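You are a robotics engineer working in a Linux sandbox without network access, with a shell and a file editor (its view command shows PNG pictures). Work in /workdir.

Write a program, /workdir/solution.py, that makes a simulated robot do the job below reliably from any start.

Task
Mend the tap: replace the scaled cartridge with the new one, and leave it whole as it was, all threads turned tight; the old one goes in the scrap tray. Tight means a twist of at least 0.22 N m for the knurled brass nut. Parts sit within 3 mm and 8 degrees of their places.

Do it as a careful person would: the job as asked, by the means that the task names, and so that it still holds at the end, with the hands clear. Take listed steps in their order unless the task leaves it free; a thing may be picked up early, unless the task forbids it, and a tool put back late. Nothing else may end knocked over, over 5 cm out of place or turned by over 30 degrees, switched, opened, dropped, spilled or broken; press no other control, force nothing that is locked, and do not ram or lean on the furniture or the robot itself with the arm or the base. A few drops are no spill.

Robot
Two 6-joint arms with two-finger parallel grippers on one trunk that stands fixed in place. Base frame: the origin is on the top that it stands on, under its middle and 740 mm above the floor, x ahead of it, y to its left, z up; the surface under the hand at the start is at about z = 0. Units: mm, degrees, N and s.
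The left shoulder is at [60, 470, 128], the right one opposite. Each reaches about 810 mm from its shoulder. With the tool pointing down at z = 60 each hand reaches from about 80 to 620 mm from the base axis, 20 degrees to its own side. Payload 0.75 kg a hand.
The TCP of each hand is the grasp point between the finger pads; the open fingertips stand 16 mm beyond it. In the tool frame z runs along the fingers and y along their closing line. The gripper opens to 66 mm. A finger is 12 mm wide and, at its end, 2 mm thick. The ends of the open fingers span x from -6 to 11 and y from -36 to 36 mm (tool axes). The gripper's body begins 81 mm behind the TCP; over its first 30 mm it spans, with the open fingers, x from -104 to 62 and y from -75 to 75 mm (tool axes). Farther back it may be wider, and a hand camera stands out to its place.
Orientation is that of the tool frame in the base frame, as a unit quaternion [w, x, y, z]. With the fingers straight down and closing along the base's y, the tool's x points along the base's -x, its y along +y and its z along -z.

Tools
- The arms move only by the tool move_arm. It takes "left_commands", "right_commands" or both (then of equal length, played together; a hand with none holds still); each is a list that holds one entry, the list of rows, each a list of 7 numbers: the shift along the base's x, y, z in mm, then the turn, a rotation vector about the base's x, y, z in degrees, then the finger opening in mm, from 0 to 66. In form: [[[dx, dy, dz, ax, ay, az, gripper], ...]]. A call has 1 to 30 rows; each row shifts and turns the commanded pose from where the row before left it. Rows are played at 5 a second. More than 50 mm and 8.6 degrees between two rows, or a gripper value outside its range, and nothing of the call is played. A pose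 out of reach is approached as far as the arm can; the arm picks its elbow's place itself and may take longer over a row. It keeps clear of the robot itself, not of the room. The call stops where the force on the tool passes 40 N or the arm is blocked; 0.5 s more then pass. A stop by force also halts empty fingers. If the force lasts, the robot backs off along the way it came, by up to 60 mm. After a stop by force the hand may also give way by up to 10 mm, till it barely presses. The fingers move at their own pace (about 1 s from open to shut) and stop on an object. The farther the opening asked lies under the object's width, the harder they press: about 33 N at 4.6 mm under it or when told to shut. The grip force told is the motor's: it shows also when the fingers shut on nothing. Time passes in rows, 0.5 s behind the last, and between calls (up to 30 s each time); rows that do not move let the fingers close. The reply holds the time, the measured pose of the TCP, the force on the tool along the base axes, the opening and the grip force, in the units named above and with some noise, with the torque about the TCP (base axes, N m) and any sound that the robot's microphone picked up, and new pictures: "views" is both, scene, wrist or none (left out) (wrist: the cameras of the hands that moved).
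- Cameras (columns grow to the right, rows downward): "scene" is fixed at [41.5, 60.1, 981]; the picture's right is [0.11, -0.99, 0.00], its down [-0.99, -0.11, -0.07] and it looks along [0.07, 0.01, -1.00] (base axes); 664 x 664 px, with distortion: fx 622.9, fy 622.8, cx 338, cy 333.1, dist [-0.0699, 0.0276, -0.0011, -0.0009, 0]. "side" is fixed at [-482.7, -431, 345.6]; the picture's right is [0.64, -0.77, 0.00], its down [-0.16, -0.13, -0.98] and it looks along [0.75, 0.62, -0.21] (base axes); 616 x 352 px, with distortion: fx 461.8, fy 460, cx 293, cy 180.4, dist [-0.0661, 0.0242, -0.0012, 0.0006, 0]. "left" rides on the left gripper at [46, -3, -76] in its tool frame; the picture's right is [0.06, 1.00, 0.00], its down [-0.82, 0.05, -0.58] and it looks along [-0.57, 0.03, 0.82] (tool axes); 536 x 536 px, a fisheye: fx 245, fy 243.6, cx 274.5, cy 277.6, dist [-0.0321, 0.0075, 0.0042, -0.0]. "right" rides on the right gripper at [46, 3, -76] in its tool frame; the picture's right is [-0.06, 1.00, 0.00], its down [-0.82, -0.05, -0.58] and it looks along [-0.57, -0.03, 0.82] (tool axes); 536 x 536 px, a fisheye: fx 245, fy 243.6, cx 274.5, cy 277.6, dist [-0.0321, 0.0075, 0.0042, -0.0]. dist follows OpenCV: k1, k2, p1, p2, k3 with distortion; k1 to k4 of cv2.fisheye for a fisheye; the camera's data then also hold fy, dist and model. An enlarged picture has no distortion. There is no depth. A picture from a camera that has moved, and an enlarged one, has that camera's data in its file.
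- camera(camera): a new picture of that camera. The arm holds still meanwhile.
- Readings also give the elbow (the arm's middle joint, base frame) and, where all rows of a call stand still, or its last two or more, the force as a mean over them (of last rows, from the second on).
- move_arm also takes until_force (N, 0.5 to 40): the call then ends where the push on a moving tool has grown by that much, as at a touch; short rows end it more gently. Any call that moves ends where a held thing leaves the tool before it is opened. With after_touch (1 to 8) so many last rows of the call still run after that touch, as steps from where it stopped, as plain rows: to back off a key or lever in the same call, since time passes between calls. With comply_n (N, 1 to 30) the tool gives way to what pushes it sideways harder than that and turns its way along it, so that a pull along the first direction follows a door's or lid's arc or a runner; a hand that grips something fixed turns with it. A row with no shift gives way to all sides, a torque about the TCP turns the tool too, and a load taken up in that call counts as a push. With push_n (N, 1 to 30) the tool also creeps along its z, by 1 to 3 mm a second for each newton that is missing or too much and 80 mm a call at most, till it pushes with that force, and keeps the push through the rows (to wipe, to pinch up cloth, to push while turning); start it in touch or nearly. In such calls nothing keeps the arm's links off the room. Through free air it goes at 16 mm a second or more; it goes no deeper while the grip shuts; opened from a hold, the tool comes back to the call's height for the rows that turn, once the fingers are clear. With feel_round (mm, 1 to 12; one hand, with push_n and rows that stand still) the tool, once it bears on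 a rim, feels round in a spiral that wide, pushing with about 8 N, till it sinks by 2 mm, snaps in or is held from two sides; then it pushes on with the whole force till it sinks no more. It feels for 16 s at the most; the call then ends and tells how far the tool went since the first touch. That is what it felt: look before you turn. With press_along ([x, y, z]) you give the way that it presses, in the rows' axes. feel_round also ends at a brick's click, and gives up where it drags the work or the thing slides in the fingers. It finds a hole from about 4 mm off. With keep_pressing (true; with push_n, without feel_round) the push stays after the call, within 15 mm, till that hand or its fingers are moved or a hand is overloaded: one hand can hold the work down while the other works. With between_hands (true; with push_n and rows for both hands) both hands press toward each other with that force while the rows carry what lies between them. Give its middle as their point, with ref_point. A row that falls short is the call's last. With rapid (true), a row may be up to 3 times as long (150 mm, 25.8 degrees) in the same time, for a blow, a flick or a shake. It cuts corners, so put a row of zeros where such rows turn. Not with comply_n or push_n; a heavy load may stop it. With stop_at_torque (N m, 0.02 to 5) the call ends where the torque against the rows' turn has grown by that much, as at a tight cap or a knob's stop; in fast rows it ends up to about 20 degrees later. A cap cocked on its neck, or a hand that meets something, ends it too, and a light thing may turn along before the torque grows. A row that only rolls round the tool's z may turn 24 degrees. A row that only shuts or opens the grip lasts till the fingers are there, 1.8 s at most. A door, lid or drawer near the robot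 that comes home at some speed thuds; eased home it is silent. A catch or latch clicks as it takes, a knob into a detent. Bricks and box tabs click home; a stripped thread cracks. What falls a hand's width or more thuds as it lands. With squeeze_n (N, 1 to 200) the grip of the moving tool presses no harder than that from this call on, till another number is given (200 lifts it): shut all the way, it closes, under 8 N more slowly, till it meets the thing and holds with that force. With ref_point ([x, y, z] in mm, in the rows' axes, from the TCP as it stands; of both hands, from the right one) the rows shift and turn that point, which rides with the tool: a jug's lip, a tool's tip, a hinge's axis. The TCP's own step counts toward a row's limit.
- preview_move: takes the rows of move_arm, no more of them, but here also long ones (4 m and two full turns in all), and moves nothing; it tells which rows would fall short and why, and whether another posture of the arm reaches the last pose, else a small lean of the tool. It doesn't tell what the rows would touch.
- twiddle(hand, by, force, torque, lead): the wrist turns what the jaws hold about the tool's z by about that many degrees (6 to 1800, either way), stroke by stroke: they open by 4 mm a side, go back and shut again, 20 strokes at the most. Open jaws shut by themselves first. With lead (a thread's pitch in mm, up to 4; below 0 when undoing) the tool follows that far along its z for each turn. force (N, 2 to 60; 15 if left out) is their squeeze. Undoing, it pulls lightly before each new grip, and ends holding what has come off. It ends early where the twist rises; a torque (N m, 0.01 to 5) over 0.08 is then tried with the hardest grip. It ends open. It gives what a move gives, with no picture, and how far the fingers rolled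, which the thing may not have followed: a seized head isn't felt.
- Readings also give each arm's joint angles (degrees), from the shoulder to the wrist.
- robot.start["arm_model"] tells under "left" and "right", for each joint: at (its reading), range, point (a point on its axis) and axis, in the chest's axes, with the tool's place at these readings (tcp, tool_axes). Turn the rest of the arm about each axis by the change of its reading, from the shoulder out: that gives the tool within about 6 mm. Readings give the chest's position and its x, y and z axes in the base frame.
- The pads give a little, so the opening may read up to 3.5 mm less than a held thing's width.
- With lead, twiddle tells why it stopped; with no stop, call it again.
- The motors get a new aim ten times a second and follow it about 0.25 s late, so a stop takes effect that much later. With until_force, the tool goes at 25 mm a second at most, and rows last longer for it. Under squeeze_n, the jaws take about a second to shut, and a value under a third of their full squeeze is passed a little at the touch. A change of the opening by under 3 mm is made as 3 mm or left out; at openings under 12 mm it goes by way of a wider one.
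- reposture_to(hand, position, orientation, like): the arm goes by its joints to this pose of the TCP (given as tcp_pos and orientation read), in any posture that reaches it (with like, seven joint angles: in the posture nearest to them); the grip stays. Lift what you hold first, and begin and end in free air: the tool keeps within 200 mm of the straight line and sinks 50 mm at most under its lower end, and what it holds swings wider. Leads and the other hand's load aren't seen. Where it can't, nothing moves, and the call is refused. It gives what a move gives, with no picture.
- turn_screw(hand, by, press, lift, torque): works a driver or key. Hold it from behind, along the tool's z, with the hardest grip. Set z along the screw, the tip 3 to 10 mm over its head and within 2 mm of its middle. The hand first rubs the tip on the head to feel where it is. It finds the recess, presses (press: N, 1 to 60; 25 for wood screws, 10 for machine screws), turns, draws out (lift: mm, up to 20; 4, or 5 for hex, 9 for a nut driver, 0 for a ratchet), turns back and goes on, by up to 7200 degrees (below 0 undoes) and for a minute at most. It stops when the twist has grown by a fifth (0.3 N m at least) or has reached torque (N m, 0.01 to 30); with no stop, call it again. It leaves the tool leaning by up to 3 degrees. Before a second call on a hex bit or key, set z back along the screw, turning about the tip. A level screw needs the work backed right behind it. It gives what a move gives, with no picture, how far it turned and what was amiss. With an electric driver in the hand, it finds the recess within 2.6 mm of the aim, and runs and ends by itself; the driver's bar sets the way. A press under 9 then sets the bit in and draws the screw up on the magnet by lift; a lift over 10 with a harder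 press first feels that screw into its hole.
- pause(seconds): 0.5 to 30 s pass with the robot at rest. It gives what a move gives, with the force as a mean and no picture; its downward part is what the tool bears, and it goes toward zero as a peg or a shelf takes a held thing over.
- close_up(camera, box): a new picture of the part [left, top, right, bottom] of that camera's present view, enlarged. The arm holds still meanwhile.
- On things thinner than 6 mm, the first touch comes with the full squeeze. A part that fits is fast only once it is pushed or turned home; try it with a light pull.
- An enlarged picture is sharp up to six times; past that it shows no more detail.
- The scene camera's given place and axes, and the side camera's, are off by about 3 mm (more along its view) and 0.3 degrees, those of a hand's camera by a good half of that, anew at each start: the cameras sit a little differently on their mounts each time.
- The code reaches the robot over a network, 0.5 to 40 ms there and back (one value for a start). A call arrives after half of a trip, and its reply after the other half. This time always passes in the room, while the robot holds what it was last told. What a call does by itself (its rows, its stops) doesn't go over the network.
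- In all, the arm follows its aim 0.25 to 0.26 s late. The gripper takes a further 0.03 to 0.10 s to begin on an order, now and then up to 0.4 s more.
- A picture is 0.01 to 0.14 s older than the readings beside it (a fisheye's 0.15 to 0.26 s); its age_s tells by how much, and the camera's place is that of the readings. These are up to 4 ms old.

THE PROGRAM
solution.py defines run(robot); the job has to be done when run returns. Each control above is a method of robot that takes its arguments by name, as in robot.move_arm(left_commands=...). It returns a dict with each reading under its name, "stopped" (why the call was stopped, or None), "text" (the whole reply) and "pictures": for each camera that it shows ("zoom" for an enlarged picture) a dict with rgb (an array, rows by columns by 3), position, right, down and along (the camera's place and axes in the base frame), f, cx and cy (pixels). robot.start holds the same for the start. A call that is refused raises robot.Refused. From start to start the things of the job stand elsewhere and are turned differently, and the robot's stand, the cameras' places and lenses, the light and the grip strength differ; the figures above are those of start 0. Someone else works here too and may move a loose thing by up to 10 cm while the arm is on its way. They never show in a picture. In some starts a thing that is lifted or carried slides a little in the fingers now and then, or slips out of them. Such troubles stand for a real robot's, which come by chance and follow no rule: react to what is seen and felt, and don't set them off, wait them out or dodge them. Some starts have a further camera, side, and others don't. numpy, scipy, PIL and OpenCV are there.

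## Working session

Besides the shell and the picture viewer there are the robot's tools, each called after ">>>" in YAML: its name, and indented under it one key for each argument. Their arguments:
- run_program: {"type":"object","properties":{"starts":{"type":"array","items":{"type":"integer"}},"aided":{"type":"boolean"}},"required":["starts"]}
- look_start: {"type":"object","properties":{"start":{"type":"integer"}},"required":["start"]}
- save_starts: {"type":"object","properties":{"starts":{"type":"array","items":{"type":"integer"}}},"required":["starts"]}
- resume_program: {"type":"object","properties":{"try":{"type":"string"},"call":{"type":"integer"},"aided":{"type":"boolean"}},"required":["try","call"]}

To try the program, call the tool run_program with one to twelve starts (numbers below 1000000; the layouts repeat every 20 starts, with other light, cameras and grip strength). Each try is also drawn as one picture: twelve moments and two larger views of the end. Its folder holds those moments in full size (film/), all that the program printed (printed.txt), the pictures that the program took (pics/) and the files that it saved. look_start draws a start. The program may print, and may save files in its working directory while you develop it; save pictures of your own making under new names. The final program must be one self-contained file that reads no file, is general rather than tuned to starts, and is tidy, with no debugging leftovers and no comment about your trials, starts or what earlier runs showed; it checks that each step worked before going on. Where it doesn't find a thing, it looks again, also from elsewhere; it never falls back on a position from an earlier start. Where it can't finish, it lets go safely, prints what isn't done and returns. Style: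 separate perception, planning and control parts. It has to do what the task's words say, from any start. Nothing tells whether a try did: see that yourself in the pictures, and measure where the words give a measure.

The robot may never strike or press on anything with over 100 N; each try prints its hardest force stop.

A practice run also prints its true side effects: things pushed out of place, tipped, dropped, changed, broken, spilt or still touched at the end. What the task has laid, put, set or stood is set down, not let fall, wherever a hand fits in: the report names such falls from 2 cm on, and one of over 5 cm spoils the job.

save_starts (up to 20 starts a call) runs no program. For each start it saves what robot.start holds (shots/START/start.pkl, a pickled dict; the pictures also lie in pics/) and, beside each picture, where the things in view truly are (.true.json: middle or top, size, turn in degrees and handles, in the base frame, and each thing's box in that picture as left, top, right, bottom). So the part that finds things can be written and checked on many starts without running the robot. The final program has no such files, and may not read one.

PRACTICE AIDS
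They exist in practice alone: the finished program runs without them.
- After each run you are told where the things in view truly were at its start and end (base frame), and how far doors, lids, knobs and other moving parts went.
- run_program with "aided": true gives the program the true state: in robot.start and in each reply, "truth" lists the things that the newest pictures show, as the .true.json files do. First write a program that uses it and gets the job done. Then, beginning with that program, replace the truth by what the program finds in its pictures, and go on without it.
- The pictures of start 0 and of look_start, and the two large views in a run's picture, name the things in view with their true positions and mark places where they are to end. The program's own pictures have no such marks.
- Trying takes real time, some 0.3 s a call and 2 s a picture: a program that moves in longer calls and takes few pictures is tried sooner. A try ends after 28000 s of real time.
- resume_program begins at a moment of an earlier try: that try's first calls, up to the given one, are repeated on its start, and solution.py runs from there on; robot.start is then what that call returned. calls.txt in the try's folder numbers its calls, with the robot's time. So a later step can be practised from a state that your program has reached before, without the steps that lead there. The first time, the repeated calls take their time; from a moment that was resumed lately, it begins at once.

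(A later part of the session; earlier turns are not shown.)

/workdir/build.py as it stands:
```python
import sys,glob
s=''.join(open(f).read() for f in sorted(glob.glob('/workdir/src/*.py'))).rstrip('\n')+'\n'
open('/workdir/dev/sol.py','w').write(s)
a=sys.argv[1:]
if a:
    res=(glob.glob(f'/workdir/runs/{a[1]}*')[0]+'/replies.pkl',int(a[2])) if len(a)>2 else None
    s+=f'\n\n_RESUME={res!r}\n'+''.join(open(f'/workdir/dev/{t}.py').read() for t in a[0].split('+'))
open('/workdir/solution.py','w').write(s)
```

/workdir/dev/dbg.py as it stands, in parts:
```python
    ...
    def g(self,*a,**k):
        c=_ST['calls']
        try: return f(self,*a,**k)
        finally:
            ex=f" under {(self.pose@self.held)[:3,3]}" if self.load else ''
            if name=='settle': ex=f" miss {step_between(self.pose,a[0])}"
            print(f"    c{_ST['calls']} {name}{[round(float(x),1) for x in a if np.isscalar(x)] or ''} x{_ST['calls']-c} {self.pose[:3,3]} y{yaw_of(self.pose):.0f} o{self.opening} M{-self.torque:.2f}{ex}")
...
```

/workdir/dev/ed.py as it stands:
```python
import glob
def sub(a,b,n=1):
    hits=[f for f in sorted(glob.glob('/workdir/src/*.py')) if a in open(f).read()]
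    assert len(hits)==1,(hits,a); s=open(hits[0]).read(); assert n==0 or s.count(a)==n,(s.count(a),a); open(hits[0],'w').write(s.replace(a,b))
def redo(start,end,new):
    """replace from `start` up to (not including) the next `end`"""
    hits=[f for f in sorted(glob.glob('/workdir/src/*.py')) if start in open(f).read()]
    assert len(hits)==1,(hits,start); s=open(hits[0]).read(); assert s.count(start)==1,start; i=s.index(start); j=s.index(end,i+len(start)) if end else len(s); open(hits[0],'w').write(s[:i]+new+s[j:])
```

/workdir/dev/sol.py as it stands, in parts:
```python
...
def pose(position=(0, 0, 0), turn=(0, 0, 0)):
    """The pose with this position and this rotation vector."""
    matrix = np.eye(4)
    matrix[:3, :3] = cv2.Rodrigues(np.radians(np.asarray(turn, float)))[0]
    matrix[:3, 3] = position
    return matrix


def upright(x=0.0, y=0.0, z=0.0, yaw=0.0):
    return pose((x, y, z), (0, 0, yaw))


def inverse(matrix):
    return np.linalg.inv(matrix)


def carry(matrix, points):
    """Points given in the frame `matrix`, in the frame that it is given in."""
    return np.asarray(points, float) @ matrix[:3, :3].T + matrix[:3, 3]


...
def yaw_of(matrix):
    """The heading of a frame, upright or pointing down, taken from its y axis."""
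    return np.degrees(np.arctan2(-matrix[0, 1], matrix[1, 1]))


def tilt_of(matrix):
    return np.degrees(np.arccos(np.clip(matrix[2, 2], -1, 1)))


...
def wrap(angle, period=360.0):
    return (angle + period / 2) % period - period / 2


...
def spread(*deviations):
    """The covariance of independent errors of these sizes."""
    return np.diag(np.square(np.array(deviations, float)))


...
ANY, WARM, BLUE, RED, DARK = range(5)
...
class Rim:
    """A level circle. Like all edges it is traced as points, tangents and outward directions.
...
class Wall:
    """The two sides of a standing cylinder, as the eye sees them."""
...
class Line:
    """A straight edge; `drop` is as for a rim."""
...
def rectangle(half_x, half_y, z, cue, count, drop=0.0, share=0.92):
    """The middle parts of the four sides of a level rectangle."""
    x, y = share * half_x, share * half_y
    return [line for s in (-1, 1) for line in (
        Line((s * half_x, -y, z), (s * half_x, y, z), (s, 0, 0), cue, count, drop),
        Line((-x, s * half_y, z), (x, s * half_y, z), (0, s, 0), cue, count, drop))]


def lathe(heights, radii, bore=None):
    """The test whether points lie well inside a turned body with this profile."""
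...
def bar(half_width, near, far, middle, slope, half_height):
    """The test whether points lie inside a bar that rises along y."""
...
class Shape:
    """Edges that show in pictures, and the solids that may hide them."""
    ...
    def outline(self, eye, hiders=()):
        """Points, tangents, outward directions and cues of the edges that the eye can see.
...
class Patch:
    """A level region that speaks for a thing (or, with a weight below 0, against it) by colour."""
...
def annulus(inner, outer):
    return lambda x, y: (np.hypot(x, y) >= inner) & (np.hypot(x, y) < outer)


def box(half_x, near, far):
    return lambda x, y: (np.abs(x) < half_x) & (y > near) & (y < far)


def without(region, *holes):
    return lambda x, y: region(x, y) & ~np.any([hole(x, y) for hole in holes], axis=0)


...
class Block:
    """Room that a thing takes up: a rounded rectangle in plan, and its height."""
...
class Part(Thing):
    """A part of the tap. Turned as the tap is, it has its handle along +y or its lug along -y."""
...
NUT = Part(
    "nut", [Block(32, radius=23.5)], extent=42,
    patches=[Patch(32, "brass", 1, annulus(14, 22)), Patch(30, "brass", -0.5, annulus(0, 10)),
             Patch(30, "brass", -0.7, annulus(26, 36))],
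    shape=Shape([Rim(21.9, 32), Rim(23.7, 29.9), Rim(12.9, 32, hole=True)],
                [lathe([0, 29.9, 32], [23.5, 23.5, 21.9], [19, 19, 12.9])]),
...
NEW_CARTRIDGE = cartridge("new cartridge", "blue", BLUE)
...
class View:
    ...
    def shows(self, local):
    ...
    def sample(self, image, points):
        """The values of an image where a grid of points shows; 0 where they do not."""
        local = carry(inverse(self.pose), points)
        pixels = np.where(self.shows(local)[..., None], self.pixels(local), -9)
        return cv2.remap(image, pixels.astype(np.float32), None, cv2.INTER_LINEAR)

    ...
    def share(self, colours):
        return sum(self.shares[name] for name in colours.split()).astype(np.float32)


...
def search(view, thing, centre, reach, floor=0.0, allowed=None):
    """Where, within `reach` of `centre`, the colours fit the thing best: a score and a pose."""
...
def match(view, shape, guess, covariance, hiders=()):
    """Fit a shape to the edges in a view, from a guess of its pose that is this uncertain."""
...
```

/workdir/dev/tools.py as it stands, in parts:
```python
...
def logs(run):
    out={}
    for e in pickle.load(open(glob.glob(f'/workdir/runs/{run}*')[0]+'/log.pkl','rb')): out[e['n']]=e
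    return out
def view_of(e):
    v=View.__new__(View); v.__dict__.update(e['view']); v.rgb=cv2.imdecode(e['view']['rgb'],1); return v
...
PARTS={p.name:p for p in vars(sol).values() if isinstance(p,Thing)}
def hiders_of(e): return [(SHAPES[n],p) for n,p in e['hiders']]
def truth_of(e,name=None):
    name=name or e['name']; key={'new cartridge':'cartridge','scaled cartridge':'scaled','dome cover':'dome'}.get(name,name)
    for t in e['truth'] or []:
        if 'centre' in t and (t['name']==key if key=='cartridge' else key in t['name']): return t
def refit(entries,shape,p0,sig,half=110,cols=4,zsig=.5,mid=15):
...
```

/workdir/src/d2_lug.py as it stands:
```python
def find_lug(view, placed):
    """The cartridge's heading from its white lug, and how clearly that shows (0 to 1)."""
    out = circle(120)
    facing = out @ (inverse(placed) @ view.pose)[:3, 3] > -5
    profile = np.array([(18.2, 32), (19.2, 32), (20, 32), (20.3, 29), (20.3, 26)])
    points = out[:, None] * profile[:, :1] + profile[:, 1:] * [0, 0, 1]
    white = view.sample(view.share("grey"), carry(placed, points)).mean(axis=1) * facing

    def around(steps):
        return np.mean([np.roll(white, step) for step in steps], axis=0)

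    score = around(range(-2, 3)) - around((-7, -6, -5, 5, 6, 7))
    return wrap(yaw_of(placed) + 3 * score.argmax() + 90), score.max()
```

View /workdir/view/b.png

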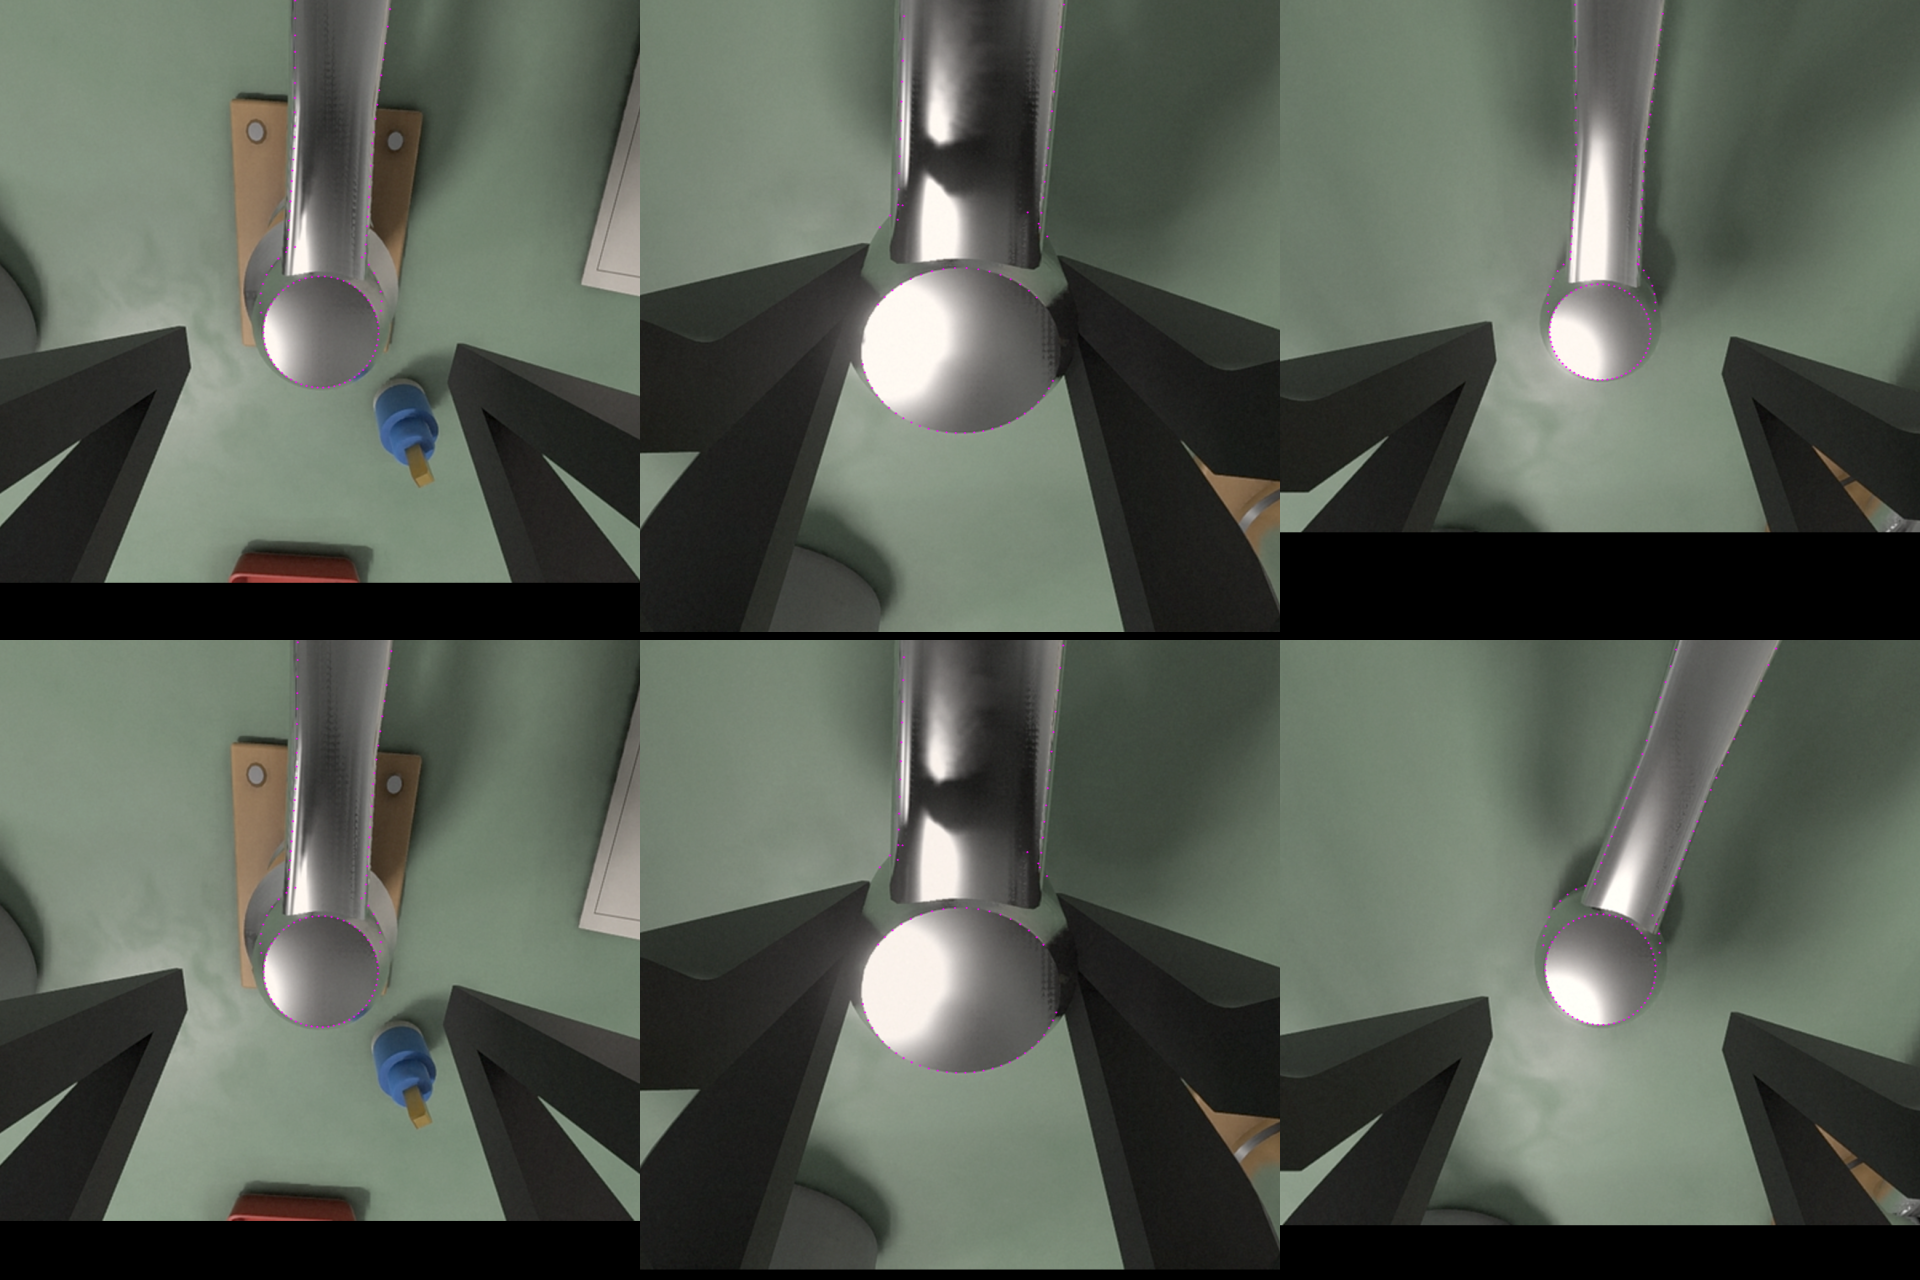

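```bash
cd /workdir/dev; python - <<'E'
from ed import *
redo('LEVER = Part(','DOME = Part(','''LEVER = Part(
    "lever", [Block(28, radius=20), Block(37, radius=11, far=74)], extent=86,
    yaws=range(-180, 180, 8),
    patches=[Patch(28, "grey", 0.6, annulus(0, 15)), Patch(32, "grey", 0.4, box(7, 20, 78)),
             Patch(28, "grey", -1, without(box(30, -30, 75), annulus(0, 21), box(15, 0, 80)))],
    shape=Shape([Rim(16, 27.7), Rim(20, 1, count=30)] + [line for s in (-1, 1) for line in (
                    Line((s * 9.95, 22, 26.2), (s * 8.65, 45, 27.5), (s, 0, 0)),
                    Line((s * 8.65, 47, 27.5), (s * 9.25, 78, 31.2), (s, 0, 0)))],
                [lathe([0, 22, 27.7], [19.5, 18, 16]), bar(8, 12, 84, 21, 0.12, 2)]),
    seat=117, proud=2, entry=17, grip=18, width=36.6, grip_yaws=(90, -90))

''')
redo('NUT = Part(','RING = Part(','''NUT = Part(
    "nut", [Block(32, radius=24)], extent=42,
    patches=[Patch(32, "brass wood beige", 1, annulus(14, 22)),
             Patch(32, "brass wood beige", -0.3, annulus(0, 10)),
             Patch(30, "brass wood beige", -0.8, annulus(27, 37))],
    shape=Shape([Rim(22.1, 32), Rim(23.9, 29.8), Rim(13, 32, hole=True), Rim(23.8, 1.5, count=40),
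                 Wall(23.8, 4, 27, count=6)],
                [lathe([0, 29.8, 32], [23.8, 23.8, 22], [19, 19, 13])]),
    seat=72, proud=4, entry=26, grip=27, width=45.4)

''')
redo('def cartridge(name','OLD_CARTRIDGE =','''CARTRIDGE_SOLIDS = [lathe([0, 42, 42.1, 60], [17.5, 17.5, 12, 10.6]), bar(4.2, -4.2, 4.2, 70, 0, 14.5)]
LUG = Shape([Line((-2.8, y, 40), (2.8, y, 40), (0, -1, 0), count=5) for y in (-18.7, -19.6)],
            CARTRIDGE_SOLIDS)


def cartridge(name, colours, cue):
    stem = [Line((x, y, 62), (x, y, 82), (x, y, 0), count=8) for x in (-4.5, 4.5) for y in (-4.5, 4.5)]
    for half, z in ((4.5, 60), (4.5, 84.3), (3.4, 86)):
        stem += rectangle(half, half, z, ANY, count=5, share=0.7)
    return Part(
        name, [Block(60, radius=18), Block(86, radius=7)], extent=42,
        patches=[Patch(42, colours, 0.4, annulus(9, 17)), Patch(14, colours, 0.4, annulus(9, 17)),
                 Patch(60, colours, 0.2, annulus(7, 12)), Patch(30, colours, -0.7, annulus(24, 36))],
        shape=Shape([Rim(17.5, 42), Rim(17.5, 0.3, count=40), Wall(17.5, 8, 38, cue),
                     Rim(12, 42, count=30), Rim(10.6, 60, count=30), *stem], CARTRIDGE_SOLIDS),
        seat=48, entry=32, grip=81, width=8, grip_yaws=(0, 90, 180, -90))


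''')
open('/workdir/src/d2_lug.py','w').write('''def best_match(view, shape, guesses, covariance, hiders=()):
    """The best fit from several guesses; a clear one ends the search."""
    best = None
    for guess in guesses:
        seen = match(view, shape, guess, covariance, hiders)
        if best is None or seen.support > best.support:
            best = seen
        if best.support > 0.8:
            break
    return best


def find_lug(view, placed):
    """A cartridge's pose, turned by quarters so that it fits the white lug, if that shows."""
    def whiteness(turned):
        points = LUG.outline((inverse(turned) @ view.pose)[:3, 3])[0]
        if len(points) < 5:
            return 0.0
        white = [view.sample(view.share("grey"), carry(turned @ upright(yaw=aside), points)[None])
                 for aside in (0, -26, 26)]
        return white[0].mean() - max(white[1].mean(), white[2].mean())

    options = [placed @ upright(yaw=turn) for turn in (0, 90, 180, 270)]
    scores = np.array([whiteness(option) for option in options])
    second, first = np.sort(scores)[-2:]
    return options[scores.argmax()] if first > max(second, 0) + 0.35 else None


''')
E
cd ..; python build.py; cd dev; python - <<'E'
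from tools import *
import time
L=logs('029')
for n in (53,55,59,61,63,65,67,69,71,42,49):
    e=L[n]; v=view_of(e); t=truth_of(e); g=L[n-1]['pose']; P=PARTS[e['name']]; t0=time.time()
    ms=[match(v,P.shape,g@upright(yaw=y),spread(2,2,3,.5,.5,8)) for y in(0,30,-30)]
    m=max(ms,key=lambda m:m.support); r=find_lug(v,m.pose)
    print(n,[(round(x.support,2),round(wrap(yaw_of(x.pose)-t['yaw'],90))) for x in ms],m.pose[:3,3],None if r is None else round(wrap(yaw_of(r)-t['yaw']-180)),round(time.time()-t0,2))
for n in (80,81,82,83):
    e=L[n]; v=view_of(e); print(search(v,NUT,e['centre'],e['reach'])[0])
for n in (40,51,57,72,37,74):
    e=L[n]; v=view_of(e); m=match(v,PARTS[e['name']].shape,e['guess'],e['cov'],hiders_of(e)); print(n,m.support,m.pose[:3,3],tilt_of(m.pose),truth_of(e))
E
```

```text
53 [(np.float64(0.52), -35), (np.float64(0.75), -1), (np.float64(0.75), -1)] [285.14 -49.04   2.61] -1 0.33
55 [(np.float64(0.52), -39), (np.float64(0.71), -2), (np.float64(0.72), -2)] [285.2  -49.85   2.57] -2 0.24
59 [(np.float64(0.5), 41), (np.float64(0.74), -1), (np.float64(0.74), -1)] [119.81 -61.28   1.3 ] -1 0.26
61 [(np.float64(0.58), 36), (np.float64(0.81), -1), (np.float64(0.8), -1)] [119.1  -61.32   2.  ] -1 0.26
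63 [(np.float64(0.51), 45), (np.float64(0.7), -2), (np.float64(0.7), -1)] [118.21 -60.47   1.36] -1 0.26
65 [(np.float64(0.57), -32), (np.float64(0.8), 0), (np.float64(0.8), 0)] [117.8  -61.41   0.83] 0 0.26
67 [(np.float64(0.56), -44), (np.float64(0.74), -1), (np.float64(0.74), 0)] [118.46 -60.48   1.8 ] None 0.26
69 [(np.float64(0.57), 45), (np.float64(0.8), -1), (np.float64(0.78), 0)] [118.21 -59.84  -0.4 ] None 0.25
71 [(np.float64(0.53), 31), (np.float64(0.75), -1), (np.float64(0.75), -1)] [118.31 -60.63   1.36] None 0.25
42 [(np.float64(0.79), 0), (np.float64(0.59), -44), (np.float64(0.79), -1)] [121.17 -58.45   1.23] None 0.25
49 [(np.float64(0.7), -2), (np.float64(0.5), -35), (np.float64(0.71), -2)] [122.81 -57.91   2.05] None 0.19
0.5512106907553971
0.5449963798746467
0.5418796353042126
0.8324525336793158
40 0.8179128804938054 [117.08 -59.39  21.78] 1.113260775168685 {'name': 'scaled cartridge', 'centre': [113.0, -59.0, 63.0], 'size': [35.0, 38.0, 86.0], 'yaw': 160.0, 'tilt': 1, 'foot_top_z': [20.0, 107.0]}
51 0.7671889524040136 [ 218.05 -267.26   59.83] 1.09528761614626 {'name': 'scaled cartridge', 'centre': [216.0, -266.0, 102.0], 'size': [35.0, 38.0, 86.0], 'yaw': 141.0, 'tilt': 0, 'foot_top_z': [59.0, 146.0]}
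57 0.718621543709698 [122.17 -55.16  30.3 ] 1.7572292583261306 {'name': 'cartridge', 'centre': [118.0, -56.0, 72.0], 'size': [35.0, 38.0, 86.0], 'yaw': -128.0, 'tilt': 1, 'foot_top_z': [29.0, 116.0]}
72 0.8482444611925155 [225.01  42.68  96.19] 2.218584822061479 {'name': 'cartridge', 'centre': [221.0, 43.0, 138.0], 'size': [35.0, 38.0, 86.0], 'yaw': 180.0, 'tilt': 2, 'foot_top_z': [95.0, 182.0]}
37 0.7485087243842119 [226.    49.04  49.29] 0.11436345943347996 {'name': 'scaled cartridge', 'centre': [221.0, 49.0, 91.0], 'size': [35.0, 38.0, 86.0], 'yaw': -179.0, 'tilt': 0, 'foot_top_z': [48.0, 134.0]}
74 0.76361458397114 [226.57  48.44  48.95] 0.15143289725770798 {'name': 'cartridge', 'centre': [221.0, 48.0, 91.0], 'size': [35.0, 38.0, 86.0], 'yaw': 180.0, 'tilt': 0, 'foot_top_z': [48.0, 134.0]}
```

```bash
cd /workdir/dev; python - <<'E'
from tools import *
L=logs('029')
e=L[69]; v=view_of(e); m=match(v,NEW_CARTRIDGE.shape,e['pose'],spread(2,2,3,.5,.5,8))
for a in(0,-26,26):
    T=m.pose@upright(yaw=a); pts=LUG.outline((inverse(m.pose)@v.pose)[:3,3])[0]
    print(v.sample(v.chroma-v.table_colour,carry(T,pts)[None])[0].mean(0),v.sample(v.share('grey'),carry(T,pts)[None]))
for n in (53,61,65):
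    e=L[n]; v=view_of(e); t=truth_of(e); m=match(v,NEW_CARTRIDGE.shape,upright(*e['pose'][:3,3],t['yaw']+180),spread(2,2,3,.5,.5,8)); pts=LUG.outline((inverse(m.pose)@v.pose)[:3,3])[0]
    print(v.sample(v.chroma-v.table_colour,carry(m.pose,pts)[None])[0].mean(0))
E=[e for e in L.values() if e['kind']=='match' and 'cartridge' in e['name']]
for e in E:
    if e['by']!='see_load': e['pose']=upright(*e['pose'][:3,3],truth_of(e)['yaw']+180)
def shape(p):
    r,rb,rt,h,ht=p
    stem=[Line((x,y,62),(x,y,82),(x,y,0),count=8) for x in(-h,h) for y in(-h,h)]
    for half,z in((h,60),(h,84.3),(ht,86)): stem+=rectangle(half,half,z,ANY,count=5,share=.7)
    return Shape([Rim(r,42),Rim(r,.3,count=40),Wall(r,8,38),Rim(rb,42,count=30),Rim(rt,60,count=30),*stem],CARTRIDGE_SOLIDS)
refit(E,shape,[17.5,12,10.6,4.5,3.4],[.5]*5,zsig=.15)
E
```

```text
[ 0.16  0.15 -0.09] [[0.98 0.99 0.99 0.99 0.98 0.95 0.96 0.96 0.96 0.95]]
[0.09 0.1  0.13] [[0.74 0.73 0.72 0.71 0.63 0.58 0.52 0.54 0.55 0.52]]
[ 0.07  0.07 -0.31] [[0.53 0.4  0.31 0.24 0.24 0.27 0.2  0.18 0.22 0.26]]
[0.17 0.15 0.08]
[0.14 0.17 0.28]
[0.18 0.15 0.39]Traceback (most recent call last):
  File "<stdin>", line 18, in <module>
  File "/workdir/dev/tools.py", line 69, in refit
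    p,sd=gfit(build,np.r_[p0,np.zeros(6*len(V))],np.r_[sig,np.concatenate([np.sqrt(np.diag(v[2])) for v in V])],((8,(5,4,3,2)),(5,(3,2,1.5)),(3,(1.5,1,1)),(3,(1,.7,.7))),init)
         ~~~~^^^^^^^^^^^^^^^^^^^^^^^^^^^^^^^^^^^^^^^^^^^^^^^^^^^^^^^^^^^^^^^^^^^^^^^^^^^^^^^^^^^^^^^^^^^^^^^^^^^^^^^^^^^^^^^^^^^^^^^^^^^^^^^^^^^^^^^^^^^^^^^^^^^^^^^^^^^^^^^^^^
  File "/workdir/dev/tools.py", line 22, in gfit
    items=build(p); var=[build(p+1e-3*e) for e in np.eye(len(p))]; rows=[]; own=[]
  File "/workdir/dev/tools.py", line 68, in <lambda>
    build=lambda p:[(v,shape(p),g@from_six(p[n+6*k:n+6*k+6]),hid) for k,(v,g,c,hid,_) in enumerate(V)]
                       ~~~~~^^^
  File "<stdin>", line 14, in shape
ValueError: too many values to unpack (expected 5)
```

```bash
cd /workdir/dev; python - <<'E'
from ed import *
sub("return white[0].mean() - max(white[1].mean(), white[2].mean())","return white[0].mean() - np.mean(white[1:])")
from tools import *
L=logs('029')
E=[e for e in L.values() if e['kind']=='match' and 'cartridge' in e['name']]
for e in E:
    if e['by']!='see_load': e['pose']=upright(*e['pose'][:3,3],truth_of(e)['yaw']+180)
def shape(p):
    r,rb,rt,h,ht=p[:5]
    stem=[Line((x,y,62),(x,y,82),(x,y,0),count=8) for x in(-h,h) for y in(-h,h)]
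    for half,z in((h,60),(h,84.3),(ht,86)): stem+=rectangle(half,half,z,ANY,count=5,share=.7)
    return Shape([Rim(r,42),Rim(r,.3,count=40),Wall(r,8,38),Rim(rb,42,count=30),Rim(rt,60,count=30),*stem],CARTRIDGE_SOLIDS)
refit(E,shape,[17.5,12,10.6,4.5,3.4],[.5]*5,zsig=.15)
E
```

```text
edge support [0.74 0.69 0.81 0.56 0.53 0.84 0.91 0.84 0.85 0.77 0.81 0.85 0.81 0.83 0.84 0.9  0.84 0.86 0.75 0.62 0.85]
view support [0.72 0.79 0.76 0.66 0.75 0.71 0.68 0.68 0.72 0.78 0.67 0.78 0.73 0.74 0.75 0.84 0.74]
[17.66 12.14 10.7   4.58  3.41] [0.02 0.03 0.03 0.01 0.02]
[[ 0.35  0.09 -0.    0.03 -0.11 -0.24]
 [ 0.06 -0.78  0.57 -1.46 -0.05 -0.16]
 [ 0.01 -0.41 -0.01 -0.17 -0.04 -0.21]
 [ 0.22  0.18  0.04  0.15  0.13 -1.25]
 [-0.01  0.14 -0.17 -0.67  0.12  0.24]
 [-0.01  0.11  0.14  0.15  0.04 -0.54]
 [-0.24  0.08  0.1   0.14 -0.01 -1.28]
 [ 0.35  0.05  0.28  0.09 -1.44  0.28]
 [-0.3  -0.02  0.01  0.16 -0.12 -0.68]
 [ 0.06  0.29  0.08 -0.07 -0.13 -0.37]
 [-0.33  0.1   0.02 -0.16  0.07 -0.75]
 [ 0.01 -0.26 -0.04 -0.02  0.14 -0.1 ]
 [-0.07  0.39  0.05 -0.01  0.13 -0.29]
 [ 0.48 -0.2  -0.16  0.17  0.05 -0.22]
 [ 0.08  0.69  0.01  0.08  0.13 -0.69]
 [-0.06 -0.32  0.21 -1.46  0.14  0.05]
 [-0.06  0.36 -0.02 -0.03  0.08 -1.13]]
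```

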